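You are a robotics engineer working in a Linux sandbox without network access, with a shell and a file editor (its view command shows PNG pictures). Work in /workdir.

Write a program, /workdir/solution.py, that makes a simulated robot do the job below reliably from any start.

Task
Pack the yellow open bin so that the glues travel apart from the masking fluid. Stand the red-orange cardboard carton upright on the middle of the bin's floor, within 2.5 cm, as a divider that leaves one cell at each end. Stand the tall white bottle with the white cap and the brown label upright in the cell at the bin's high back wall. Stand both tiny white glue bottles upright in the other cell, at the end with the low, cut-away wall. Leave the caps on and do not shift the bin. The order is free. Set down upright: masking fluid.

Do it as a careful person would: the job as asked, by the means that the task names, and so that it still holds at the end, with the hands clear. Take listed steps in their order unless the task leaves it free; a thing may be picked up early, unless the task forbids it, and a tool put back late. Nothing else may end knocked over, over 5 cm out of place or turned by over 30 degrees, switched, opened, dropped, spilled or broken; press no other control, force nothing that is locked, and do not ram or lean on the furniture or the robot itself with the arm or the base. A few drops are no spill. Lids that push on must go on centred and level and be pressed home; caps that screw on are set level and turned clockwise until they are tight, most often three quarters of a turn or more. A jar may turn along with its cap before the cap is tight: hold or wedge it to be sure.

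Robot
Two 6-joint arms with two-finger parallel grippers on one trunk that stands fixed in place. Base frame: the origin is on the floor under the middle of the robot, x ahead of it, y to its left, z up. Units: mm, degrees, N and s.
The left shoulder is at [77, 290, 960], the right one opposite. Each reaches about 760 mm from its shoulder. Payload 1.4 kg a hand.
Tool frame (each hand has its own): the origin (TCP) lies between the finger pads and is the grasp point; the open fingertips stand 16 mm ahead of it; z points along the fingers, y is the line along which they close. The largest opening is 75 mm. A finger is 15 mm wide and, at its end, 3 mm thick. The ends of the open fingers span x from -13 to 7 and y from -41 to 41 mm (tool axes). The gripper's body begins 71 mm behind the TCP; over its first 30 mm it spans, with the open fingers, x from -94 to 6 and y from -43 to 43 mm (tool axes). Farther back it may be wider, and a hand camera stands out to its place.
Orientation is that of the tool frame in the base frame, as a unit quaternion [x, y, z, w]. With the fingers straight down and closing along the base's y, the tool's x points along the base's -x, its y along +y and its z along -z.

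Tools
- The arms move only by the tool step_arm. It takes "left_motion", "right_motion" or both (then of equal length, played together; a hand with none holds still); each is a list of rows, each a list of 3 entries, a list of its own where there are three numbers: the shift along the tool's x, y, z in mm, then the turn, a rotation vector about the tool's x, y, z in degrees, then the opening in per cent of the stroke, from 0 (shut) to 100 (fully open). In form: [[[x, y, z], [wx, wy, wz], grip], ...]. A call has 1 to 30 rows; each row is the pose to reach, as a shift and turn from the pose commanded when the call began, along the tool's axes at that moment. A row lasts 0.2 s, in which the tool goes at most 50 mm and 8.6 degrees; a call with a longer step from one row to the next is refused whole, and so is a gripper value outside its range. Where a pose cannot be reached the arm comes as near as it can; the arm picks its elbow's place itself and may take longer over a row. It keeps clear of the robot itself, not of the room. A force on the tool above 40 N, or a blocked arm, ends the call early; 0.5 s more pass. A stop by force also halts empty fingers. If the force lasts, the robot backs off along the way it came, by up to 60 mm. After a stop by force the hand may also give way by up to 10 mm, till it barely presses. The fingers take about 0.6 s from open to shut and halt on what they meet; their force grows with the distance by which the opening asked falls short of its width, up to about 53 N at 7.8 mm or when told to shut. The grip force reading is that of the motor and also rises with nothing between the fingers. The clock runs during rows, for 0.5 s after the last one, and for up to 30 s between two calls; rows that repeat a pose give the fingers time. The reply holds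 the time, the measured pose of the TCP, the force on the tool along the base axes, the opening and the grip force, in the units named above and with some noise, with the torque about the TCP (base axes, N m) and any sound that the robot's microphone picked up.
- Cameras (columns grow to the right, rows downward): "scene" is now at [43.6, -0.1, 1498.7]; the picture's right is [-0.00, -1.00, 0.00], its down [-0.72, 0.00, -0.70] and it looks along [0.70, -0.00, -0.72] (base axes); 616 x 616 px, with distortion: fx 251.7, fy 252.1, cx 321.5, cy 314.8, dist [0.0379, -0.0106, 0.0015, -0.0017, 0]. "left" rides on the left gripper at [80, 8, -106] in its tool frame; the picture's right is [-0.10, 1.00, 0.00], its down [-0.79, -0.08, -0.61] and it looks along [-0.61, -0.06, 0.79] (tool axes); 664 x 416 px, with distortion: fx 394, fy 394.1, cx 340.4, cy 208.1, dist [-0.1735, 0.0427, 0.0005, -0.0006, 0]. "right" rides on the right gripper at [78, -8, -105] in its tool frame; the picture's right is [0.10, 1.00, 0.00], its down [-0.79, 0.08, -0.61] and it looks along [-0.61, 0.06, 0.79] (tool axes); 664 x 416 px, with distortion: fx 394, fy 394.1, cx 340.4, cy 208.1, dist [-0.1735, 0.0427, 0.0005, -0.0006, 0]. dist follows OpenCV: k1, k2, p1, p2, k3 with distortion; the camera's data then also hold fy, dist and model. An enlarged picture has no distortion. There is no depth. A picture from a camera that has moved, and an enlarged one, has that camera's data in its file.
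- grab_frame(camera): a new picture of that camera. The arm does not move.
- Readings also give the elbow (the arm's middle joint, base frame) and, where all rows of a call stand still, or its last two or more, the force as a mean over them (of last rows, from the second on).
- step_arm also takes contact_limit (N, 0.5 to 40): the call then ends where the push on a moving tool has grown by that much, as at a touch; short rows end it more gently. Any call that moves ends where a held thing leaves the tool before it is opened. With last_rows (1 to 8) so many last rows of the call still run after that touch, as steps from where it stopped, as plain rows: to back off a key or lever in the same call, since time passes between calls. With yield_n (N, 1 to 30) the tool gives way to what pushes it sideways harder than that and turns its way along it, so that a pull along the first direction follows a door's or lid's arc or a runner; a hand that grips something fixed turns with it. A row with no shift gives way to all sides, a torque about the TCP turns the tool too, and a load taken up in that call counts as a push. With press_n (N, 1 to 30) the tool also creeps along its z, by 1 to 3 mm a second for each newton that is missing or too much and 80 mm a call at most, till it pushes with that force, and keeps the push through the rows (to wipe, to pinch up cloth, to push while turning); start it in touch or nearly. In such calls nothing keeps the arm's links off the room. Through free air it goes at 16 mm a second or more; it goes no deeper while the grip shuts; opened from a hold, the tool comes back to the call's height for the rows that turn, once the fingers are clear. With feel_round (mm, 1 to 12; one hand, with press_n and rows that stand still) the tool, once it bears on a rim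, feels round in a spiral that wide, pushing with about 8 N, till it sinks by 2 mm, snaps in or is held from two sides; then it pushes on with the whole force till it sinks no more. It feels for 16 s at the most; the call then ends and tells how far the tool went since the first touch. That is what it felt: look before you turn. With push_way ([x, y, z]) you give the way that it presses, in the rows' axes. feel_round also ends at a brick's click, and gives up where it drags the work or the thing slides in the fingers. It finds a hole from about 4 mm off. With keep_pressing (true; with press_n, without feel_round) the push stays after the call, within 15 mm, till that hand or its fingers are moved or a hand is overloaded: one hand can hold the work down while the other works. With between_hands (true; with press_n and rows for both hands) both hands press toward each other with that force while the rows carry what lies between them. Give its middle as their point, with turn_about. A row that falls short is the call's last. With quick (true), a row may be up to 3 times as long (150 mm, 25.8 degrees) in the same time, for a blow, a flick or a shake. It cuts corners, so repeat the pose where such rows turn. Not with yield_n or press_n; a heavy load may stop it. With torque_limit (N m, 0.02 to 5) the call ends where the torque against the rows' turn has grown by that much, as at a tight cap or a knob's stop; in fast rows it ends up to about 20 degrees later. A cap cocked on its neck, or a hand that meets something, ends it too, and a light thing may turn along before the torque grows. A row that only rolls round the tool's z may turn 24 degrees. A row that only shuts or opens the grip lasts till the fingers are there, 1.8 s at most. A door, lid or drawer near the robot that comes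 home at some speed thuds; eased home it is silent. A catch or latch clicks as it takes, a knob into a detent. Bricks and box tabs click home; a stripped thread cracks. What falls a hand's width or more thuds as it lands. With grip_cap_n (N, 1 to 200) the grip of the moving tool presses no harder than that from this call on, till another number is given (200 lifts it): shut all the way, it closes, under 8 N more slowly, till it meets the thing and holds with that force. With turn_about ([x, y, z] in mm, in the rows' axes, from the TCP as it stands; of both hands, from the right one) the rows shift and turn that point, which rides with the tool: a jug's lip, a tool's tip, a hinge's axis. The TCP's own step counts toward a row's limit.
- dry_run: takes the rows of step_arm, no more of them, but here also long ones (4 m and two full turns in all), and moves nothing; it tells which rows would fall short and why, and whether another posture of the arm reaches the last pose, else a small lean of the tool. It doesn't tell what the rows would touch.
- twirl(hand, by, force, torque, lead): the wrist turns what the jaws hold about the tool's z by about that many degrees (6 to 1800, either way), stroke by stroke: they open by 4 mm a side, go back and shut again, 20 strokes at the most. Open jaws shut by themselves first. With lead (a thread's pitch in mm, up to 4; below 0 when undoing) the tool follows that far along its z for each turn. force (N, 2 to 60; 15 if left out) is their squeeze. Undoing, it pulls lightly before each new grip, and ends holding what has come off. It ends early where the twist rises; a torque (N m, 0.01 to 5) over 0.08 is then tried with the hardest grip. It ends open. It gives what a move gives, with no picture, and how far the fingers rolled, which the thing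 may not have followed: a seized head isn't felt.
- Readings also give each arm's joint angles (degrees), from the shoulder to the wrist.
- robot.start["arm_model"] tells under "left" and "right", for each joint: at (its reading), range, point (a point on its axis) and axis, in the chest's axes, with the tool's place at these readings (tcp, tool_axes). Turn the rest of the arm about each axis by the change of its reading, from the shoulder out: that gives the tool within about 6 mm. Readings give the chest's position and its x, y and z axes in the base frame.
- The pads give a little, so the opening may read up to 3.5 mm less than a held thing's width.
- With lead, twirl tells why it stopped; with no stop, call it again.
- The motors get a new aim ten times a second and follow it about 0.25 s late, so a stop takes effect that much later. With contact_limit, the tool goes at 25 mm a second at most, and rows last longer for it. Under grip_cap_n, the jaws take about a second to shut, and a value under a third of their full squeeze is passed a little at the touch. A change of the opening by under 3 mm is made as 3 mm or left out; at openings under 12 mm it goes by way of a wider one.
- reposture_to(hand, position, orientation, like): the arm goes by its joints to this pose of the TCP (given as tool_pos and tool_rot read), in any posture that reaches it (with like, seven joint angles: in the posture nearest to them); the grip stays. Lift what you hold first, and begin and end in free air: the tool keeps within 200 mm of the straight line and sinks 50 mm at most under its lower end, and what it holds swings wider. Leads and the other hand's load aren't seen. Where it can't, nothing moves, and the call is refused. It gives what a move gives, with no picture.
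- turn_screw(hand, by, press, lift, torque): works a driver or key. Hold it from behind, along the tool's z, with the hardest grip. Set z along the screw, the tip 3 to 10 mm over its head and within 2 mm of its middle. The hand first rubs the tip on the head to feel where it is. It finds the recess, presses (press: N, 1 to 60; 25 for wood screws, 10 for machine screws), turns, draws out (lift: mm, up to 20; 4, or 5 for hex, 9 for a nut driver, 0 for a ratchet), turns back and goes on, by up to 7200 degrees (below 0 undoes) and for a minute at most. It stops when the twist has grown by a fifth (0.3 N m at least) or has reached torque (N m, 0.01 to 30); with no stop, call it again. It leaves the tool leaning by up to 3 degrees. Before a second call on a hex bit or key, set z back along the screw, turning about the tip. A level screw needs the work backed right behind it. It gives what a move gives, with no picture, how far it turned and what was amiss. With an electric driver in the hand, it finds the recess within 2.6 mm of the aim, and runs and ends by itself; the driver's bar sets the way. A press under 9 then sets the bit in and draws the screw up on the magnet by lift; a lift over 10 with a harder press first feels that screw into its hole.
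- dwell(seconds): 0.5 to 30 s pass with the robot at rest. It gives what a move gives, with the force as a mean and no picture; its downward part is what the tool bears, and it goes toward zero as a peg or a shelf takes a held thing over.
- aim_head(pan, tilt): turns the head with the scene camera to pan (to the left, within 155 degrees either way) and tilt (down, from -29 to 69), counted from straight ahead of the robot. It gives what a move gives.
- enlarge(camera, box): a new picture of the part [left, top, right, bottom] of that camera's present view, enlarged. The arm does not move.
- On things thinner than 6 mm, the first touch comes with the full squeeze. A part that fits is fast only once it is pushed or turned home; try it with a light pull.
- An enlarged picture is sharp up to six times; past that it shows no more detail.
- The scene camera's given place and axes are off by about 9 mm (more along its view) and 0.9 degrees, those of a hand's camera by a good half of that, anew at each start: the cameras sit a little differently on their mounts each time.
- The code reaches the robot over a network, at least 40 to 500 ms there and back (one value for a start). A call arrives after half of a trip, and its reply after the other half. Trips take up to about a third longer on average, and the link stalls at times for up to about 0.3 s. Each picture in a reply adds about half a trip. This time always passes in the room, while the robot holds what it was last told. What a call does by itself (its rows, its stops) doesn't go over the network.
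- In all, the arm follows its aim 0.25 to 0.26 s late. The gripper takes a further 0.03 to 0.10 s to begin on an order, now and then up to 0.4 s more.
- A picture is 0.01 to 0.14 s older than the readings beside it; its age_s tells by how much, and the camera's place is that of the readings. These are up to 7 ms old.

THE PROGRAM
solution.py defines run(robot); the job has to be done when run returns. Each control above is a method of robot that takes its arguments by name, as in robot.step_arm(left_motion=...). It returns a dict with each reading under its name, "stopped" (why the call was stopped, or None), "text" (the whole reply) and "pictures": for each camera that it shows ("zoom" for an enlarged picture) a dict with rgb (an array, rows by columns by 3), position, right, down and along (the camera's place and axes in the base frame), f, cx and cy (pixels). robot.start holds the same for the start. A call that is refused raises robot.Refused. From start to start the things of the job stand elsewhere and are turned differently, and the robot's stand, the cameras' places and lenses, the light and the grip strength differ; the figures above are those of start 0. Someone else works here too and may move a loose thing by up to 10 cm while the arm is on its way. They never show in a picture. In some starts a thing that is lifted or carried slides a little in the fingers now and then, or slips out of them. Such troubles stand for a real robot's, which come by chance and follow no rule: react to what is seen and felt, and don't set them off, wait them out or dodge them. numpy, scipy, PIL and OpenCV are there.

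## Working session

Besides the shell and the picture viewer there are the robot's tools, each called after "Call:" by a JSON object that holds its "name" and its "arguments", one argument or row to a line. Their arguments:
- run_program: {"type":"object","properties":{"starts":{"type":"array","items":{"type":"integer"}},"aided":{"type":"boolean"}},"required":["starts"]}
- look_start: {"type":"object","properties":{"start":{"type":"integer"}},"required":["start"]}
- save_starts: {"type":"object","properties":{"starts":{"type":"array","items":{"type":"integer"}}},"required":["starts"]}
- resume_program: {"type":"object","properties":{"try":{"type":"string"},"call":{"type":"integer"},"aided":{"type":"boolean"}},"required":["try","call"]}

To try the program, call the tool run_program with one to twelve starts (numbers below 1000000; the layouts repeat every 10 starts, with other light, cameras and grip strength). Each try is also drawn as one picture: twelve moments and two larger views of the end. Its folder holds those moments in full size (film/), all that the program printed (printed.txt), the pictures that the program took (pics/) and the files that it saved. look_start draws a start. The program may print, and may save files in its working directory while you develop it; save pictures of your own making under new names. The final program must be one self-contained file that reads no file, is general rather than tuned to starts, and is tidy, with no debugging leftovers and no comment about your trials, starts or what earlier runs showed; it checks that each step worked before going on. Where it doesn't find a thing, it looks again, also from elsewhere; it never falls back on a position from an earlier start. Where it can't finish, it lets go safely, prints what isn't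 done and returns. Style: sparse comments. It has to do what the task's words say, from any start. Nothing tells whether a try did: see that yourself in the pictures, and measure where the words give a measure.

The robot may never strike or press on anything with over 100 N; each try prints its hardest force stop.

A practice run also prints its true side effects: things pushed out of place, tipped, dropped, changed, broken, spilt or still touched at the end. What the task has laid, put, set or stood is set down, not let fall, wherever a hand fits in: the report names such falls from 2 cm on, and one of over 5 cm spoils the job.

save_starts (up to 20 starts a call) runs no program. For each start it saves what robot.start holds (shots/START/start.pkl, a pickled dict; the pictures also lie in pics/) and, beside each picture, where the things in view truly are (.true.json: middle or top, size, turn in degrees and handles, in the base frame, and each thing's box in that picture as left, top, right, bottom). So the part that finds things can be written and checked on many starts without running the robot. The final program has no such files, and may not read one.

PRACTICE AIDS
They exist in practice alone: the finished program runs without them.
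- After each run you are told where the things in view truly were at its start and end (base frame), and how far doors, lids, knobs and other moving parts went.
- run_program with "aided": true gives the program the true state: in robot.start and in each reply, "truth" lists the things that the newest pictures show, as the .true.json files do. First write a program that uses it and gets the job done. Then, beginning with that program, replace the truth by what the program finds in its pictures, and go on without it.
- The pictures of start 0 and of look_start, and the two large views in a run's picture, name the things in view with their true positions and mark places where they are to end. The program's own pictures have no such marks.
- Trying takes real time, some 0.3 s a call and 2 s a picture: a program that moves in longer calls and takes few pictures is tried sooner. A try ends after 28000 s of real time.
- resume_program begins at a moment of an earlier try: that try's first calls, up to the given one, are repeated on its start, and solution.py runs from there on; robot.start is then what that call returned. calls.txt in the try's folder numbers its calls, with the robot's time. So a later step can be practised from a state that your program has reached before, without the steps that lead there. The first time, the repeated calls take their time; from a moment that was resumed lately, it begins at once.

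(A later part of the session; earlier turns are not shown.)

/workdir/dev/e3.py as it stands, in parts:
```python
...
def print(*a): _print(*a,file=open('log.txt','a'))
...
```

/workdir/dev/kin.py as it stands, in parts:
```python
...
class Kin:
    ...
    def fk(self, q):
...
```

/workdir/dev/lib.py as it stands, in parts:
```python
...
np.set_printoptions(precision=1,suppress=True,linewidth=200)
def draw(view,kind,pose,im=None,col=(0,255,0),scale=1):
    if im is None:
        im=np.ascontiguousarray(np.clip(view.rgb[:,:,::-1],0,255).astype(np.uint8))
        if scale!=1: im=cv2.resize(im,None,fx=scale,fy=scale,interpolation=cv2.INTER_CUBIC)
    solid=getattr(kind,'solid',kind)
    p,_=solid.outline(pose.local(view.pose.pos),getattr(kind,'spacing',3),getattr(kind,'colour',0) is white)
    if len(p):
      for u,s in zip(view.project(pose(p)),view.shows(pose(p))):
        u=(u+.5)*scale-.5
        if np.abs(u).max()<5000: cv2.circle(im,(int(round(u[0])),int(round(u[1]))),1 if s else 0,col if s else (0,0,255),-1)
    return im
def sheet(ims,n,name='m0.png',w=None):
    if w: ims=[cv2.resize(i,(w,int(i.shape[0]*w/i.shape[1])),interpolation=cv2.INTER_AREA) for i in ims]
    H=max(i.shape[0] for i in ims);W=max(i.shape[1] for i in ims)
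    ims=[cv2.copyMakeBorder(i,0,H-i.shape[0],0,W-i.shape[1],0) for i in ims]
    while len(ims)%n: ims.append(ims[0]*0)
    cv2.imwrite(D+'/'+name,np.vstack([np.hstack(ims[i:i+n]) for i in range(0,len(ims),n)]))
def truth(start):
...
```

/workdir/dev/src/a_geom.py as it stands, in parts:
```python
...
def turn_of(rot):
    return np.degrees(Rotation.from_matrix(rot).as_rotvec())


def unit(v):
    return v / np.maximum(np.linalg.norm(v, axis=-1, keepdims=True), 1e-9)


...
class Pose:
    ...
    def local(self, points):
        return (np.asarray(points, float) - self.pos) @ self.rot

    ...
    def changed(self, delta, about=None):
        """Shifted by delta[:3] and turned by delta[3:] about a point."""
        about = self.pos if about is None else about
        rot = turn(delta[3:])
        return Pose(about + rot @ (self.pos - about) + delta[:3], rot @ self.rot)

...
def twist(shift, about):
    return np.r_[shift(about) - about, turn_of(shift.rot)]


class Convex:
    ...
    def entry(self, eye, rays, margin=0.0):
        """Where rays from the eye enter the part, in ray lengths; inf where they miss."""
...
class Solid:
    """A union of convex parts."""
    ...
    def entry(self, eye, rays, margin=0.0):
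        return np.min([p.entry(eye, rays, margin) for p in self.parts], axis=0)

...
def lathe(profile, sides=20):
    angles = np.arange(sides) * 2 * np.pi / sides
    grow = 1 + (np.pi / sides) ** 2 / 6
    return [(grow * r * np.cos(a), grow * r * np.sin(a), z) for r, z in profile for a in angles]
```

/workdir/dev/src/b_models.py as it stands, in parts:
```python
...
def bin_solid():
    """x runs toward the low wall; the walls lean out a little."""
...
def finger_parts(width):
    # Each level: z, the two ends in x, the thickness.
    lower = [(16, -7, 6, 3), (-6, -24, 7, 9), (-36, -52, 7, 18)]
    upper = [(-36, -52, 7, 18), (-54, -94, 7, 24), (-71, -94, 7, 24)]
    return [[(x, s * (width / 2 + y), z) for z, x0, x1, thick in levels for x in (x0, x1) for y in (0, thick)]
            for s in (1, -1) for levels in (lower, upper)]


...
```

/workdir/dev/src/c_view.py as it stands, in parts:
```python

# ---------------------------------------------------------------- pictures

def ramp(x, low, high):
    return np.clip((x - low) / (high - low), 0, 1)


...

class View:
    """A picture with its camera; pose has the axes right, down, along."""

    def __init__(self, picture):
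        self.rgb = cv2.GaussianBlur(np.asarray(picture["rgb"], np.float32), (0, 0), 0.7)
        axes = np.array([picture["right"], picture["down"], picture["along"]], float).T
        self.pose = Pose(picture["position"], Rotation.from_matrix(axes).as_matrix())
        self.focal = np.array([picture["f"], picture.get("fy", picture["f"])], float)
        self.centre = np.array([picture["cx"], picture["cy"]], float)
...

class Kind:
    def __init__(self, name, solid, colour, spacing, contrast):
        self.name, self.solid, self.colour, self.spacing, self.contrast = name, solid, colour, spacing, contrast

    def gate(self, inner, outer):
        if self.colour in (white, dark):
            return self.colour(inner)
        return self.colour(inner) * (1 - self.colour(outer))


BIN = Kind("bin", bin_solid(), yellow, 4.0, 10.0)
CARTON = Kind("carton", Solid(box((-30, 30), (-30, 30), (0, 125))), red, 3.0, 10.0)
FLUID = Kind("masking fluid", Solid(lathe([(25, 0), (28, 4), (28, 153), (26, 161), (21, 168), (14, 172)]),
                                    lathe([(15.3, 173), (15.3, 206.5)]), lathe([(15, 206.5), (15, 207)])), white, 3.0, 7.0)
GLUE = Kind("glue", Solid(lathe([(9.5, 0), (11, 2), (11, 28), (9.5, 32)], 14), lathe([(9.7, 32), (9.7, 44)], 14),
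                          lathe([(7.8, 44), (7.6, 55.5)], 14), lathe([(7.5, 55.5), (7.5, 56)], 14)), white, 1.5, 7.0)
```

```bash
cd /workdir/dev; python - <<'E'
import re
s=open('src/c_view.py').read()
head=s[:s.index('class View:')]
new='''class Kind:
    def __init__(self, solid, colour=None, spacing=3.0, contrast=10.0, margin=0.0):
        self.solid, self.colour, self.spacing, self.contrast, self.margin = solid, colour, spacing, contrast, margin

    def gate(self, inner, outer):
        if self.colour in (white, dark):
            return self.colour(inner)
        return self.colour(inner) * (1 - self.colour(outer))


BIN = Kind(bin_solid(), yellow, 4.0)
CARTON = Kind(Solid(box((-30, 30), (-30, 30), (0, 125))), red)
FLUID = Kind(Solid(lathe([(25, 0), (28, 4), (28, 153), (26, 161), (21, 168), (14, 172)]),
                   lathe([(15.3, 173), (15.3, 206.5)]), lathe([(15, 206.5), (15, 207)])), white, 3.0, 7.0)
GLUE = Kind(Solid(lathe([(9.5, 0), (11, 2), (11, 28), (9.5, 32)], 14), lathe([(9.7, 32), (9.7, 44)], 14),
                  lathe([(7.8, 44), (7.6, 55.5)], 14), lathe([(7.5, 55.5), (7.5, 56)], 14)), white, 1.5, 7.0)


class Thing:
    def __init__(self, name, kind, pose=None):
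        self.name, self.kind, self.pose = name, kind, pose

    def at(self, pose):
        return Thing(self.name, self.kind, pose)

    @property
    def middle(self):
        return self.pose(self.kind.solid.middle)

    def distance(self, points):
        return self.kind.solid.distance(self.pose.local(points))


class View:
    """A picture with its camera; pose has the axes right, down, along."""

    def __init__(self, picture):
        self.rgb = cv2.GaussianBlur(np.asarray(picture["rgb"], np.float32), (0, 0), 0.7)
        axes = np.array([picture["right"], picture["down"], picture["along"]], float).T
        self.pose = Pose(picture["position"], Rotation.from_matrix(axes).as_matrix())
        self.focal = np.array([picture["f"], picture.get("fy", picture["f"])], float)
        self.centre = np.array([picture["cx"], picture["cy"]], float)
        self.dist = np.array(picture.get("dist", np.zeros(5)), float)
        self.size = np.array(self.rgb.shape[1::-1])
        self.blockers = []
        self.edge_maps = {}

    def project(self, points):
        p = self.pose.local(points)
        depth = np.maximum(p[..., 2], 0.55 * np.hypot(p[..., 0], p[..., 1]) + 1e-6)
        x, y = p[..., 0] / depth, p[..., 1] / depth
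        if self.dist.any():
            k1, k2, p1, p2, k3 = self.dist
            r2 = x * x + y * y
            gain = 1 + r2 * (k1 + r2 * (k2 + r2 * k3))
            x, y = (x * gain + 2 * p1 * x * y + p2 * (r2 + 2 * x * x),
                    y * gain + 2 * p2 * x * y + p1 * (r2 + 2 * y * y))
        return np.stack([x, y], -1) * self.focal + self.centre

    def scale(self, point):
        """Pixels to the millimetre at a point."""
        return self.focal[0] / max(self.pose.local(point)[2], 60.0)

    def inside(self, pixels, margin=3):
        return ((pixels > margin) & (pixels < self.size - 1 - margin)).all(-1)

    def sample(self, pixels):
        grid = pixels.astype(np.float32).reshape(len(pixels), -1, 2)
        values = cv2.remap(self.rgb, grid, None, cv2.INTER_LINEAR, borderMode=cv2.BORDER_REPLICATE)
        return values.reshape(pixels.shape[:-1] + (3,))

    def shows(self, points, name=None):
        seen = self.inside(self.project(points))
        for other in self.blockers:
            if other.name != name:
                eye = other.pose.local(self.pose.pos)
                seen &= other.kind.solid.entry(eye, other.pose.local(points) - eye, other.kind.margin) > 0.995
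        return seen

    def outline(self, thing):
        """The thing's outline: its points, and their outward normals in the picture."""
        kind, pose = thing.kind, thing.pose
        points, outs = kind.solid.outline(pose.local(self.pose.pos), kind.spacing, kind.colour is white)
        points, outs = pose(points), outs @ pose.rot.T
        pixels = self.project(points)
        way = unit(self.project(points + 0.2 * np.cross(outs, unit(points - self.pose.pos))) - pixels)
        normals = way[:, ::-1] * [1, -1]
        return points, normals * np.sign(((self.project(points + 0.2 * outs) - pixels) * normals).sum(1))[:, None]

    def edge_map(self, kind, radius):
        """For each outward way, how well an edge of this kind shows near each pixel."""
        if (kind, radius) not in self.edge_maps:
            gx, gy = (cv2.Sobel(self.rgb, cv2.CV_32F, *order) for order in ((1, 0), (0, 1)))
            rows, cols = np.nonzero(cv2.Canny(*(np.int16(8 * g) for g in (gx, gy)), 60, 100, L2gradient=True))
            gradient = np.stack([gx[rows, cols], gy[rows, cols]], -1) / 4
            gradient = gradient[np.arange(len(rows)), (gradient ** 2).sum(-1).argmax(1)]
            strength = 1 - 1 / (1 + (gradient ** 2).sum(1) / kind.contrast ** 2)
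            pixels, normals = np.c_[cols, rows], unit(gradient)
            sides = [self.rgb[tuple(np.clip(np.rint(pixels + k * normals), 0, self.size - 1).astype(int).T[::-1])]
                     for k in (-3, 3)]
            maps = np.zeros((WAYS,) + self.rgb.shape[:2], np.float32)
            for sign in (1, -1):
                value = strength * kind.gate(*sides[::sign])
                for lean in (-0.5, 0.5):
                    maps[way_index(sign * normals, lean), rows, cols] = value
            disc = cv2.getStructuringElement(cv2.MORPH_ELLIPSE, (2 * radius + 1,) * 2)
            self.edge_maps[kind, radius] = np.array([cv2.GaussianBlur(cv2.dilate(m, disc), (0, 0), radius / 2)
                                                     for m in maps])
        return self.edge_maps[kind, radius]

    def match(self, kind, radius, points, normals):
        pixels = self.project(points)
        cols, rows = np.moveaxis(np.clip(np.rint(pixels), 0, self.size - 1).astype(int), -1, 0)
        return self.edge_map(kind, radius)[way_index(normals), rows, cols] * self.inside(pixels)


def way_index(normals, lean=0.0):
    return np.rint(np.arctan2(normals[:, 1], normals[:, 0]) * WAYS / (2 * np.pi) + lean).astype(int) % WAYS


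class Trace:
    """The edges that a picture shows near the outline of a thing."""

    def __init__(self, view, thing, reach):
        points, normals = view.outline(thing)
        seen = view.shows(points, thing.name)
        self.view, self.count, self.share = view, int(seen.sum()), seen.sum() / max(len(seen), 1)
        if not self.count:
            return
        self.points, self.normals = thing.pose.local(points[seen]), normals[seen]
        self.pixels = view.project(points[seen])
        steps = np.arange(-int(reach) - 5, int(reach) + 6)
        line = self.pixels[:, None] + self.normals[:, None] * steps[:, None]
        way = self.normals[:, None, ::-1] * [1, -1]
        profile = np.mean([view.sample(line + k * way) for k in (-1.5, 0, 1.5)], axis=0)
        slope = np.linalg.norm(profile[:, 4:-2] - profile[:, 2:-4], axis=-1)
        before, here, after = slope[:, :-2], slope[:, 1:-1], slope[:, 2:]
        peak = (here > before) & (here >= after) & view.inside(line[:, 4:-4], 1)
        self.offsets = steps[4:-4] + 0.5 * (after - before) / np.maximum(2 * here - before - after, 1e-6) * peak
        self.strength = peak * here ** 2 / (here ** 2 + thing.kind.contrast ** 2)
        self.strength *= thing.kind.gate(profile[:, 1:-7], profile[:, 7:-1])

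    def targets(self, pose, sigma):
        now = ((self.view.project(pose(self.points)) - self.pixels) * self.normals).sum(1)
        weights = self.strength * np.exp(-0.5 * ((self.offsets - now[:, None]) / sigma) ** 2)
        total = weights.sum(1)
        miss = (weights * self.offsets).sum(1) / (total + 1e-9) - now
        return miss, total / (total + 0.15), weights.max(1)

    def slopes(self, pose, about):
        world = pose(self.points)
        base = self.view.project(world)
        shift = np.stack([((self.view.project(world + 0.1 * e) - base) * self.normals).sum(1) / 0.1
                          for e in np.eye(3)], 1)
        return np.c_[shift, np.radians(np.cross(world - about, shift))]


class Fit:
    """The rigid shift that lays the outlines of (view, thing) sightings on the pictures' edges.

    spread is the prior on the shift (mm) and turn (degrees) about the given point: six widths or a covariance.
    """

    def __init__(self, sightings, about, spread, reach, shift=Pose()):
        stiff = np.linalg.inv(covariance(spread))
        sigmas = [reach / 2]
        while sigmas[-1] > 1.3:
            sigmas.append(max(1.2, sigmas[-1] * 0.6))
        for sigma in sigmas + sigmas[-1:]:
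            traces = [(Trace(view, thing.at(shift @ thing.pose), 2.5 * sigma), thing.pose) for view, thing in sightings]
            active = [(t, pose, t.slopes(shift @ pose, shift(about))) for t, pose in traces if t.count]
            for _ in range(4):
                info, pull = stiff.copy(), -stiff @ twist(shift, about)
                for trace, pose, slope in active:
                    miss, weight, _ = trace.targets(shift @ pose, sigma)
                    weight = weight / (4 * sigma ** 2)
                    info += slope.T @ (slope * weight[:, None])
                    pull += slope.T @ (weight * miss)
                shift = shift.changed(np.linalg.solve(info, pull), shift(about))
        self.shift, self.cov = shift, np.linalg.inv(info)
        hits = np.array([t.targets(shift @ pose, 1.5)[2].sum() if t.count else 0.0 for t, pose in traces])
        self.counts = np.array([t.count for t, _ in traces])
        self.shares = np.array([t.share for t, _ in traces])
        self.supports = hits / (self.counts + 5)
        self.support = hits.sum() / (self.counts.sum() + 5)
        self.merit = hits.sum() - 0.3 * self.counts.sum() - 0.5 * twist(shift, about) @ stiff @ twist(shift, about)


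def covariance(spread):
    return np.diag(np.square(spread, dtype=float)) if np.ndim(spread) == 1 else spread


def align(sightings, about, spread):
    """Like Fit, but from the likeliest of many shifts drawn from the prior."""
    draws = np.random.default_rng(0).normal(size=(2500, 6)) * np.linspace(0, 1.5, 2500)[:, None] ** 0.5
    shifts = draws @ np.linalg.cholesky(covariance(spread)).T
    rots = Rotation.from_rotvec(np.radians(shifts[:, 3:])).as_matrix()
    scores = -0.25 * (draws ** 2).sum(1)
    for view, thing in sightings:
        points, normals = view.outline(thing)
        seen = np.flatnonzero(view.shows(points, thing.name))[::2]
        if len(seen):
            moved = (points[seen] - about) @ rots.transpose(0, 2, 1) + (about + shifts[:, :3])[:, None]
            scores += view.match(thing.kind, 6, moved, normals[seen]).sum(1)
    starts = [Pose().changed(shifts[i], about) for i in np.argsort(-scores)[:4]]
    return max((Fit(sightings, about, spread, 10, start) for start in starts + [Pose()]), key=lambda f: f.merit)
'''
head=head.replace("# ---------------------------------------------------------------- pictures\n","# ---------------------------------------------------------------- pictures\n\nWAYS = 16\n\n")
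open('src/c_view.py','w').write(head+new)
l=open('lib.py').read()
a=l.index('def draw'); b=l.index('def sheet')
l=l[:a]+'''def draw(view,thing,im=None,col=(0,255,0),scale=1):
    if im is None:
        im=np.ascontiguousarray(np.clip(view.rgb[:,:,::-1],0,255).astype(np.uint8))
        if scale!=1: im=cv2.resize(im,None,fx=scale,fy=scale,interpolation=cv2.INTER_CUBIC)
    if thing is None or thing.pose is None: return im
    p,_=view.outline(thing)
    if len(p):
      for u,s in zip(view.project(p),view.shows(p,thing.name)):
        u=(u+.5)*scale-.5
        if np.abs(u).max()<5000: cv2.circle(im,(int(round(u[0])),int(round(u[1]))),1 if s else 0,col if s else (0,0,255),-1)
    return im
def true_things(st):
    T=truth(st)
    return [Thing('bin',BIN,T['bin']),Thing('carton',CARTON,T['carton']),Thing('fluid',FLUID,T['fluid'])]+[Thing('glue%d'%i,GLUE,g) for i,g in enumerate(T['glue'])]
'''+l[b:]
open('lib.py','w').write(l)
E
cat > t9.py <<'E'
from lib import *
import time
out=[]
for st in map(int,sys.argv[1:]):
  L=pickle.load(open(f'../runs/005_start{st}/log.pkl','rb')); things=true_things(st)
  ims=[]
  for t,r in L:
    if t not in 'LR': continue
    h='left' if t=='L' else 'right'
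    v=View(r['pictures'][h]); rd=r['read']
    tool=Pose(rd[h+'_tool_pos'],Rotation.from_quat(rd[h+'_tool_rot']).as_matrix())
    v.blockers=[Thing('hand',Kind(Solid(*finger_parts(rd[h+'_width'])),margin=3),tool)]+things
    t0=time.time()
    f=align([(v,k) for k in things],tool.pos,[8,8,8,2.5,2.5,2.5])
    E=f.shift.inv()
    print(t,tool.pos,E(tool.pos)-tool.pos,turn_of(E.rot),np.round(f.supports*100),np.sqrt(np.diag(f.cov)),round(time.time()-t0,2))
    out.append((st,h,tool.pos,tool.rot,rd[h+'_joint angles'],twist(E,tool.pos),f.cov,f.support,rd[h+'_contact_force']))
    im=None
    for k in things: im=draw(v,k.at(f.shift@k.pose),im)
    ims.append(im)
  sheet(ims,4,w=400)
pickle.dump(out,open('herr.pkl','wb'))
E
python t9.py 1 2 5 9
```

```text
L [379.7 239.8 930.7] [1.7 5.1 5.2] [-0.4  0.3 -0.5] [64.  0.  0. 71. 66.] [1.1 0.6 1.1 0.2 0.3 0.1] 0.7
L [395.6 190.2 860.8] [-1.   4.9  2.8] [-0.5  0.4 -0.5] [62.  0.  0. 67. 63.] [0.6 0.3 0.6 0.2 0.3 0.2] 0.65
L [374.7 143.5 892.2] [2.4 5.9 2.2] [-0.6  1.3 -0.5] [64. 74.  0. 64. 66.] [0.6 0.2 0.6 0.1 0.3 0.1] 0.74
L [406.5 134.1 889.6] [ 4.1  2.4 -0.1] [-0.8  0.6 -0.1] [75.  0.  0. 63.  0.] [0.6 0.5 0.8 0.3 0.3 0.1] 0.63
L [441.   34.  868.9] [5.2 3.2 0.1] [-0.9  0.6 -1.4] [64.  0.  0.  0.  0.] [0.3 0.2 0.3 0.2 0.3 0.3] 0.44
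L [439.1  20.  813.3] [ 3.9  2.6 -0.8] [-1.   0.9 -0.7] [68.  0.  0.  0.  0.] [0.3 0.1 0.1 0.1 0.2 0.4] 0.76
L [440.8  20.1 882.2] [ 3.9  3.1 -0.2] [-0.9 -0.  -1. ] [84.  0. 25.  0.  0.] [0.5 0.2 0.3 0.2 0.4 0.2] 0.85
L [339.1  21.2 930.5] [-0.2  6.8 -0.4] [-0.3  0.3 -0.7] [35. 67.  0. 66. 62.] [0.7 0.4 0.5 0.1 0.3 0.1] 0.82
R [ 292.8 -133.   962.1] [-0.3  2.5  0.8] [ 1.   1.3 -2.7] [42. 59. 76. 67. 78.] [0.5 0.5 0.7 0.1 0.2 0.1] 1.16
R [ 319.4 -273.5  928.6] [-0.9  1.   1.2] [ 1.6  0.8 -2.3] [65. 58. 73.  0.  0.] [0.7 0.5 0.6 0.1 0.2 0.1] 0.83
R [ 415.7 -228.4  901.1] [ 2.1 -2.  -0.9] [ 2.  -0.4 -2.3] [39. 52. 83.  0.  0.] [0.8 0.4 0.6 0.1 0.3 0.2] 0.75
R [ 409.3 -282.6 1000.5] [ 2.7  0.8 -0.2] [ 1.8  0.4 -1.8] [86. 75. 84.  0.  0.] [1.1 1.2 1.1 0.2 0.5 0.3] 0.72
R [ 317.1 -240.8  959.5] [1.4 0.2 1.2] [ 1.5  1.8 -1.9] [76. 50. 83.  0.  0.] [0.8 0.6 0.8 0.1 0.2 0.2] 0.76
R [310.5 -48.1 930.4] [ 1.5 -1.4 -2.9] [ 1.7 -0.1 -2. ] [82. 60. 80. 70. 81.] [0.4 0.4 0.4 0.1 0.2 0.1] 0.99
R [440.5 -50.6 919.4] [ 1.5 -1.2 -2. ] [ 1.9  0.3 -1.7] [76. 53. 82.  0.  0.] [0.6 0.6 0.3 0.1 0.2 0.2] 0.68
L [327.  240.1 926.9] [-11.1   8.3  10.3] [ 0.7 -1.5 -3. ] [65.  0. 64. 77. 74.] [1.  0.5 1.  0.2 0.3 0.1] 0.76
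L [345.8 189.3 859.6] [-13.8  -0.3   9.7] [ 0.2 -1.4 -2.8] [55.  0. 34. 71. 70.] [0.7 0.3 0.6 0.2 0.3 0.1] 0.72
L [323.4 144.3 890.2] [-11.8   3.4   9.5] [ 0.1 -0.9 -2.8] [70. 71.  0. 70. 74.] [0.6 0.2 0.5 0.1 0.3 0.1] 0.78
L [360.9 132.4 893.6] [-0.9 11.5  9.4] [ 0.2 -1.5 -2.6] [80.  0.  0. 74.  0.] [0.6 0.4 0.9 0.2 0.3 0.1] 0.67
L [391.   33.2 869.7] [-1.6 10.6  7.4] [-0.4 -1.5 -2.9] [76.  0. 89.  0.  0.] [0.2 0.2 0.3 0.2 0.2 0.1] 0.65
L [390.8  20.6 814.8] [-0.6 11.5  7.7] [-0.4 -1.5 -2.8] [76.  0. 71.  0.  0.] [0.1 0.1 0.1 0.1 0.2 0.1] 0.71
L [389.   19.9 880.1] [-1.2 11.5  6.5] [-0.4 -1.4 -2.8] [83.  0. 90.  0.  0.] [0.2 0.2 0.2 0.2 0.2 0.1] 0.74
L [289.4  20.9 930.5] [-15.6  -0.8   6. ] [ 0.1 -1.4 -3. ] [49. 81. 78. 76. 76.] [0.4 0.3 0.5 0.1 0.2 0.1] 0.92
R [ 242.6 -135.5  957.7] [-2.9  7.1 12.9] [ 0.5 -2.7  1.9] [55.  0. 79. 81. 78.] [0.8 0.9 0.9 0.1 0.2 0.2] 0.81
R [ 290.5 -391.5  931. ] [ -8.6 -11.6   9.7] [-3.9 -4.3  1.7] [81. 86. 65.  0.  0.] [1.2 0.4 0.8 0.1 0.3 0.1] 0.65
R [ 385.4 -345.6  900.9] [-7.2 -4.9 12.1] [-2.7 -3.5  1.6] [61. 70. 80.  0.  0.] [0.7 0.3 0.4 0.1 0.2 0.1] 0.65
R [ 368.6 -182.3 1000. ] [-4.3 -0.4 11.6] [-0.9 -3.6  2.1] [80.  0. 85.  0.  0.] [1.8 1.3 2.  0.3 0.8 0.4] 0.59
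R [ 268.  -239.8  959.8] [-0.7 -4.2 14.8] [-2.1 -4.7  1.4] [78.  0. 84.  0.  0.] [1.5 1.  1.3 0.2 0.2 0.3] 0.91
R [259.4 -47.8 929.2] [-12.7   7.4   6.1] [ 0.2 -2.2  2.3] [90. 65. 73. 78. 82.] [0.4 0.4 0.4 0.1 0.2 0.1] 0.86
R [393.4 -47.  923.1] [-8.4  5.8  9.4] [-0.6 -2.5  1.8] [83.  0. 81.  0.  0.] [0.8 1.5 0.5 0.3 0.4 0.5] 0.53
L [427.1 290.3 929.1] [-1.1 -6.5 -3.7] [1.  1.6 0.8] [75.  0.  0. 67. 62.] [1.1 0.6 1.1 0.2 0.3 0.1] 0.64
L [445.8 241.  859.9] [ 2.3 -1.1 -5. ] [0.8 1.8 1. ] [75.  0.  0. 64. 64.] [0.6 0.3 0.5 0.1 0.3 0.1] 0.6
L [424.  193.2 890.3] [ 2.4 -2.  -6.1] [1.  2.2 0.4] [71. 46.  0. 61. 64.] [0.6 0.2 0.5 0.1 0.2 0.1] 0.75
L [458.1 183.2 891.9] [-4.7 -0.6 -4.5] [1.4 0.8 1.2] [72.  0.  0. 66.  0.] [0.7 0.6 0.9 0.3 0.3 0.2] 0.63
L [476.8  80.6 870. ] [-2.3  0.6 -6.2] [ 1.7  0.1 -0.1] [69.  0.  6.  0.  0.] [0.3 0.2 0.2 0.2 0.3 0.2] 0.62
L [473.7  67.5 811.4] [-2.   1.6 -6.8] [1.4 0.5 0.4] [62.  0.  0.  0.  0.] [0.4 0.1 0.1 0.1 0.2 0.3] 0.43
L [476.7  65.9 877.3] [-2.4  1.5 -7.3] [ 1.7  0.1 -0.1] [86.  0. 40.  0.  0.] [0.4 0.2 0.2 0.2 0.3 0.1] 0.6
L [374.8  65.5 929.7] [ 3.4  2.4 -8. ] [1.3 1.6 0.4] [62. 48.  0. 61. 58.] [0.7 0.3 0.6 0.1 0.3 0.1] 0.75
R [328.6 -88.4 959.8] [ 3.8 -7.8 -2.1] [-2.5  3.6 -0.8] [46. 49. 79.  0. 35.] [0.5 0.8 0.8 0.1 0.2 0.1] 0.86
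R [ 375.4 -266.4  929.6] [-0.4 -3.2 -7.4] [-0.4  3.8 -0.6] [73. 70. 79.  0.  0.] [0.6 0.4 0.7 0.1 0.2 0.1] 0.69
R [ 471.7 -220.2  901.5] [ 0.6 -3.9 -8.5] [-1.   3.4 -0.2] [40. 86. 69.  0.  0.] [0.4 0.2 0.3 0.1 0.2 0.1] 0.64
R [ 458.  -241.5 1000.3] [ 0.6 -1.7 -9.4] [-0.7  3.6 -0.4] [74. 83. 80.  0.  0.] [0.9 0.8 0.9 0.2 0.3 0.2] 0.64
R [ 354.2 -194.9  960.5] [ 4.5 -3.4 -8. ] [-0.8  4.3 -0.7] [79. 73. 77.  0.  1.] [0.6 0.4 0.6 0.1 0.2 0.1] 0.69
R [346.   -2.1 929.8] [  6.  -12.8  -7.3] [-2.6  2.  -0.1] [85. 46. 80. 72. 82.] [0.3 0.4 0.4 0.1 0.1 0.1] 0.89
R [476.3  -3.7 919.9] [  4.1 -10.1  -9.2] [-2.1  2.7 -0.1] [72. 61. 85.  0.  0.] [0.6 0.6 0.3 0.1 0.2 0.2] 0.62
L [327.7 340.7 928.1] [-0.6 -0.5  4. ] [-0.1 -4.3 -4.1] [78.  0.  0. 77. 69.] [1.  0.5 1.1 0.2 0.3 0.1] 0.68
L [344.7 291.3 858.9] [-2.  -2.6  0.8] [-1.3 -3.7 -4.1] [59.  0. 57. 70. 64.] [0.6 0.3 0.5 0.2 0.3 0.1] 0.65
L [323.7 243.2 890.6] [-2.4 -4.7  0.5] [-1.8 -3.1 -4.2] [65. 68.  0. 66. 65.] [0.6 0.3 0.5 0.1 0.3 0.1] 0.87
L [358.7 234.2 892.4] [-0.4 -3.3  0.3] [-2.4 -3.2 -3.7] [74.  0.  0. 68.  0.] [0.6 0.4 0.8 0.2 0.3 0.1] 0.7
L [398.2 129.  868.8] [-1.5 -5.1 -0.2] [-2.8 -3.2 -5.1] [78.  0.  0.  0.  0.] [0.4 0.2 0.3 0.2 0.3 0.2] 0.62
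L [396.  116.1 815. ] [-1.5 -3.9 -1. ] [-3.1 -2.5 -4.5] [81.  0.  0.  0.  0.] [0.4 0.1 0.1 0.2 0.2 0.4] 0.47
L [397.4 115.9 880.5] [-1.8 -4.5 -0.5] [-2.7 -3.2 -4.4] [94.  0.  0.  0.  0.] [0.6 0.3 0.4 0.2 0.6 0.2] 0.56
L [295.5 114.7 929.7] [-6.3 -9.6 -0.3] [-3.4 -1.3 -3.7] [50. 28.  0. 37. 40.] [1.  0.8 1.  0.2 0.4 0.1] 0.76
R [249.9 -37.8 961.1] [-5.5 -7.5 -5.8] [-0.3  2.7 -0.1] [42. 72. 79. 83. 78.] [0.7 0.6 0.8 0.1 0.2 0.1] 0.86
R [ 320.1 -272.5  930.7] [-6.8  0.6 -4.2] [ 2.   0.9 -0.1] [78. 58. 74.  0.  0.] [0.9 0.4 0.7 0.1 0.2 0.1] 0.72
R [ 413.2 -227.8  901.2] [-5.5 -0.9 -7.2] [ 1.4  1.5 -0.6] [84. 54. 70.  0.  0.] [1.2 0.6 0.6 0.2 0.5 0.4] 0.59
R [ 340.2 -181.1 1003.3] [-4.1 -1.4 -7.4] [ 0.9  1.8 -0.1] [76. 76. 81.  0.  0.] [1.7 0.7 1.5 0.1 0.6 0.2] 0.65
R [ 275.9 -144.3  960.8] [-3.3 -3.3 -5. ] [0.6 2.5 0.1] [80. 86. 77.  0.  0.] [1.  0.6 0.7 0.1 0.2 0.2] 0.64
R [267.3  45.6 929.3] [ -1.9  -8.4 -13.5] [-0.9  2.3 -0.7] [83. 55. 81. 72. 80.] [0.3 0.3 0.4 0.1 0.1 0.1] 0.86
R [399.2  46.4 921.4] [ -1.9  -6.8 -13.6] [-0.1  2.2  0.1] [75.  0. 77.  0.  0.] [0.8 0.9 0.4 0.1 0.4 0.3] 0.5
```

```bash
cd /workdir/dev; cat > t10.py <<'E'
from lib import *
from kin import Kin
out=pickle.load(open('herr.pkl','rb'))
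S={st:pickle.load(open(f'../runs/005_start{st}/log.pkl','rb'))[0][1] for st in (1,2,5,9)}
def H(kin,q,p,R,mode):
    P,M,pts,axs=kin.fk(np.array(q)[kin.keep])
    J=np.vstack([np.radians(np.cross(axs,P-pts)).T,axs.T])
    T=np.zeros((6,6)); T[:3,:3]=R; T[3:,3:]=R
    return np.hstack([J,T,np.eye(6)])
def run(pri,noise,verbose=False):
    res=[];ll=0
    for st in S:
        for h in('left','right'):
            kin=Kin(S[st]['arm_model'][h],np.array(S[st]['chest position']),S[st]['chest axes'])
            x=np.zeros(18);P=np.diag(np.square(pri)); first=True
            for s,hh,p,R,q,e,cov,sup,F in out:
                if s!=st or hh!=h: continue
                A=H(kin,q,p,R,0); N=cov+A@np.diag(np.square(noise))@A.T+np.diag(np.square([.5,.5,.5,.1,.1,.1]))
                C=A@P@A.T+N; inn=e-A@x; K=P@A.T@np.linalg.inv(C); x=x+K@inn; P=P-K@A@P
                ll+=-.5*inn@np.linalg.solve(C,inn)-.5*np.linalg.slogdet(C)[1]
                if not first: res.append(inn)
                first=False
            if verbose: print(st,h,x)
    return ll,np.sqrt(np.mean(np.square(res),0)),np.abs(res).max(0)
z=[1e-3]*6
print('base',run(z+z+[8,8,8,2,2,2],z+z+[3,3,3,.6,.6,.6]))
print('tool',run(z+[8,8,8,2,2,2]+z,z+z+[3,3,3,.6,.6,.6]))
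from scipy.optimize import minimize
def unpack(v):
    v=np.exp(v); return np.r_[v[0:6],[v[6]]*3,[v[7]]*3,[v[8]]*3,[v[9]]*3],np.r_[v[10:16],z,[v[16]]*3,[v[17]]*3]
v0=np.log([.5,.5,.5,2,2,2,4,.5,2,.3,.1,.1,.1,.3,.3,.3,.5,.1])
r=minimize(lambda v:-run(*unpack(v))[0],v0,method='L-BFGS-B',options=dict(maxiter=25))
np.set_printoptions(precision=2)
print(np.exp(r.x)); print(run(*unpack(r.x),True))
E
python t10.py
```

```text
base (np.float64(-416.0881273806145), array([3.8, 4.7, 2.6, 1.1, 0.8, 0.4]), array([10.7, 17.7,  7.8,  4.4,  2. ,  1.1]))
tool (np.float64(-451.2077550664188), array([2.4, 4.2, 2.6, 1.4, 0.9, 0.4]), array([ 7.7, 17.1,  7.3,  4.6,  2.7,  1. ]))
[0.42 0.59 0.04 2.14 1.23 2.15 4.61 0.35 5.79 0.42 0.04 0.   0.   0.   0.1  0.3  0.68 0.  ]
1 left [-0.14  0.64 -0.   -0.19 -0.78 -0.77  0.8   3.87 -2.71 -0.16 -0.16  0.    0.8   2.55  2.6  -0.31  0.13  0.04]
1 right [-0.22  0.5   0.   -0.29 -0.35  2.74 -0.76 -0.64  2.93 -0.2   0.12  0.08 -1.72 -2.07  3.49 -0.28 -0.25 -0.06]
2 left [-0.02  0.57 -0.   -1.39  0.37 -2.72 13.42 -3.4  -7.89  0.1   0.08  0.09 -4.54 -1.05  5.84 -0.15 -0.28 -0.16]
2 right [ -0.24   0.44  -0.    -3.45  -0.17  -2.58   2.3   -3.62  -3.31   0.04  -0.33  -0.05 -14.27   2.53   5.94  -0.68  -0.39   0.07]
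5 left [-0.12 -0.06  0.    1.73  0.01  0.32 -3.7  -2.6   3.89 -0.4   0.85  0.01  5.98  0.38 -3.64 -0.21 -0.48 -0.05]
5 right [-0.13  0.47  0.    2.83  0.23  0.52  1.88 -1.97  0.41 -0.25  0.33  0.02 12.23  1.01  1.98 -0.37  0.11  0.16]
9 left [ -0.03  -0.09   0.    -3.27  -1.64  -3.46   4.42  -3.85   0.8    0.16   0.3    0.11 -10.66   1.98   1.31  -0.16  -0.29  -0.44]
9 right [-0.92  0.96  0.    0.74 -2.83  0.47  4.94  0.64  1.74  0.13 -0.21  0.01  2.42 -4.77  3.88 -0.48 -0.46 -0.27]
(np.float64(-165.11575401573754), array([1.62, 2.25, 1.7 , 0.32, 0.56, 0.39]), array([5.02, 9.22, 4.72, 1.46, 1.95, 1.08]))
```

```bash
cd /workdir/dev; cat > t11.py <<'E'
from lib import *
def mk(w,x):
    xt0,xt1,t0,t1,t2,x1,x2,xb,gap,zt=x
    lv=[(zt,xt0,xt1,t0),(0,x1,xb,t1),(-25,x2,xb,t2)]
    return Thing('f',Kind(Solid(*[[(x,s*(w/2+gap+y),z) for z,a,b,t in l for x in (a,b) for y in (0,t)] for s in(1,-1) for l in (lv[:2],lv[1:])],),dark,1.5,8),Pose())
G={}
for st in (1,2,5,9):
  L=pickle.load(open(f'../runs/005_start{st}/log.pkl','rb'))
  for t,r in L:
    if t not in 'LR': continue
    h='left' if t=='L' else 'right'
    v=View(r['pictures'][h]); rd=r['read']
    tool=Pose(rd[h+'_tool_pos'],Rotation.from_quat(rd[h+'_tool_rot']).as_matrix())
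    v.pose=tool.inv()@v.pose
    v.blockers=[Thing('b',Kind(Solid(box((-100,20),(-80,80),(-80,-22)))),Pose())]
    G.setdefault((st,h),[]).append((v,rd[h+'_width']))
sp=[4.5,4.5,4.5,.4,.4,.4]
x=np.array([-3.5,8,2.5,6.5,11.5,-18,-40,7,-1,16.])
cur={}
for k,vs in G.items():
    f=align([(v,mk(w,x)) for v,w in vs],np.zeros(3),sp); cur[k]=f.shift
    print(k,twist(f.shift.inv(),np.zeros(3)),np.round(f.supports*100),np.sqrt(np.diag(f.cov)))
def ev(x,keep=False):
    s=[]
    for k,vs in G.items():
        M={w:mk(w,x) for w in set(w for _,w in vs)}
        f=Fit([(v,M[w]) for v,w in vs[1:8:2]],np.zeros(3),sp,3,cur[k]); s.append(f.support)
        if keep: cur[k]=f.shift
    return np.mean(s)
best=ev(x,True)
for step in (1,.5,.5):
    for d in np.eye(10)[[8,0,1,2,3,4,5,6,9]]:
        for s in (1,-1):
            while True:
                e=ev(x+s*step*d)
                if e>best+1e-3: x=x+s*step*d; best=ev(x,True)
                else: break
    print(step,x,round(best,3),flush=True)
ims=[]
for k,vs in G.items():
    f=align([(v,mk(w,x)) for v,w in vs],np.zeros(3),sp)
    print(k,twist(f.shift.inv(),np.zeros(3)),np.round(f.supports*100),np.sqrt(np.diag(f.cov)))
    v,w=vs[4] if k[1]=='left' else vs[3]
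    t=mk(w,x); ims.append(draw(v,t.at(f.shift),scale=2)[250:650,450:900])
sheet(ims,4)
E
python t11.py
```

```text
(1, 'left') [-0.4  3.1  4.1  0.2 -0.1  0.1] [55. 65. 68. 22. 50. 47. 49. 77.] [0.2 0.1 0.4 0.3 0.4 0.2]
(1, 'right') [-1.6 -0.9  7.9  0.1 -0.   0.1] [58. 85. 75. 58. 79. 79. 62.] [0.2 0.1 0.3 0.3 0.4 0.3]
(2, 'left') [10.7 -3.8 -3.4  0.   0.   0.1] [60. 76. 76. 47. 59. 59. 52. 68.] [0.3 0.1 0.5 0.3 0.4 0.3]
(2, 'right') [ 0.4 -2.9  1.8 -0.2 -0.1 -0.3] [63. 80. 80. 61. 77. 80. 76.] [0.2 0.1 0.3 0.3 0.4 0.2]
(5, 'left') [-4.1 -2.5 10.9 -0.  -0.1  0.1] [65. 65. 67. 29. 39. 41. 44. 79.] [0.2 0.1 0.3 0.3 0.4 0.2]
(5, 'right') [ 0.1 -1.6  5.6 -0.1 -0.  -0. ] [70. 85. 79. 62. 81. 77. 69.] [0.2 0.1 0.3 0.3 0.4 0.3]
(9, 'left') [ 0.6 -3.4  6.4  0.1  0.   0.1] [75. 71. 65. 57. 47. 54. 51. 81.] [0.2 0.1 0.4 0.3 0.4 0.3]
(9, 'right') [ 4.1 -0.1  6.4  0.1  0.  -0.1] [62. 65. 67. 63. 75. 79. 68.] [0.2 0.1 0.4 0.3 0.4 0.3]
1 [ -3.5   8.    2.5   6.5  11.5 -18.  -40.    7.    0.   16. ] 0.782
0.5 [ -3.5   8.    3.    6.5  11.5 -18.  -40.    7.    0.   16. ] 0.788
0.5 [ -3.5   8.    3.    6.5  11.5 -18.  -40.    7.    0.   16. ] 0.788
(1, 'left') [ 2.5  3.8  0.1  0.3 -0.1  0.4] [50. 47. 55. 37. 76. 68. 71. 70.] [0.2 0.1 0.4 0.3 0.4 0.2]
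(1, 'right') [ 0.8 -1.1  4.5  0.  -0.   0.1] [65. 86. 74. 80. 79. 82. 63.] [0.2 0.1 0.3 0.3 0.4 0.3]
(2, 'left') [14.4 -3.6 -8.4  0.1 -0.   0.2] [63. 78. 74. 57. 79. 74. 58. 68.] [0.3 0.1 0.5 0.3 0.4 0.3]
(2, 'right') [ 2.7 -3.4 -1.7 -0.3 -0.  -0.4] [64. 85. 79. 80. 82. 79. 78.] [0.2 0.1 0.3 0.3 0.4 0.2]
(5, 'left') [-1.9 -2.9  7.3 -0.3 -0.  -0.4] [70. 37. 32. 49. 67. 62. 76. 57.] [0.2 0.1 0.3 0.3 0.4 0.2]
(5, 'right') [ 2.5 -1.9  2.  -0.2 -0.  -0. ] [83. 83. 83. 79. 85. 83. 71.] [0.2 0.1 0.3 0.3 0.4 0.3]
(9, 'left') [ 3.4 -3.   2.6  0.2 -0.1  0.4] [77. 73. 62. 66. 60. 76. 83. 81.] [0.2 0.1 0.4 0.3 0.4 0.3]
(9, 'right') [ 6.8 -0.4  2.6  0.1 -0.  -0.1] [75. 65. 68. 78. 80. 82. 72.] [0.2 0.1 0.4 0.3 0.4 0.3]
```

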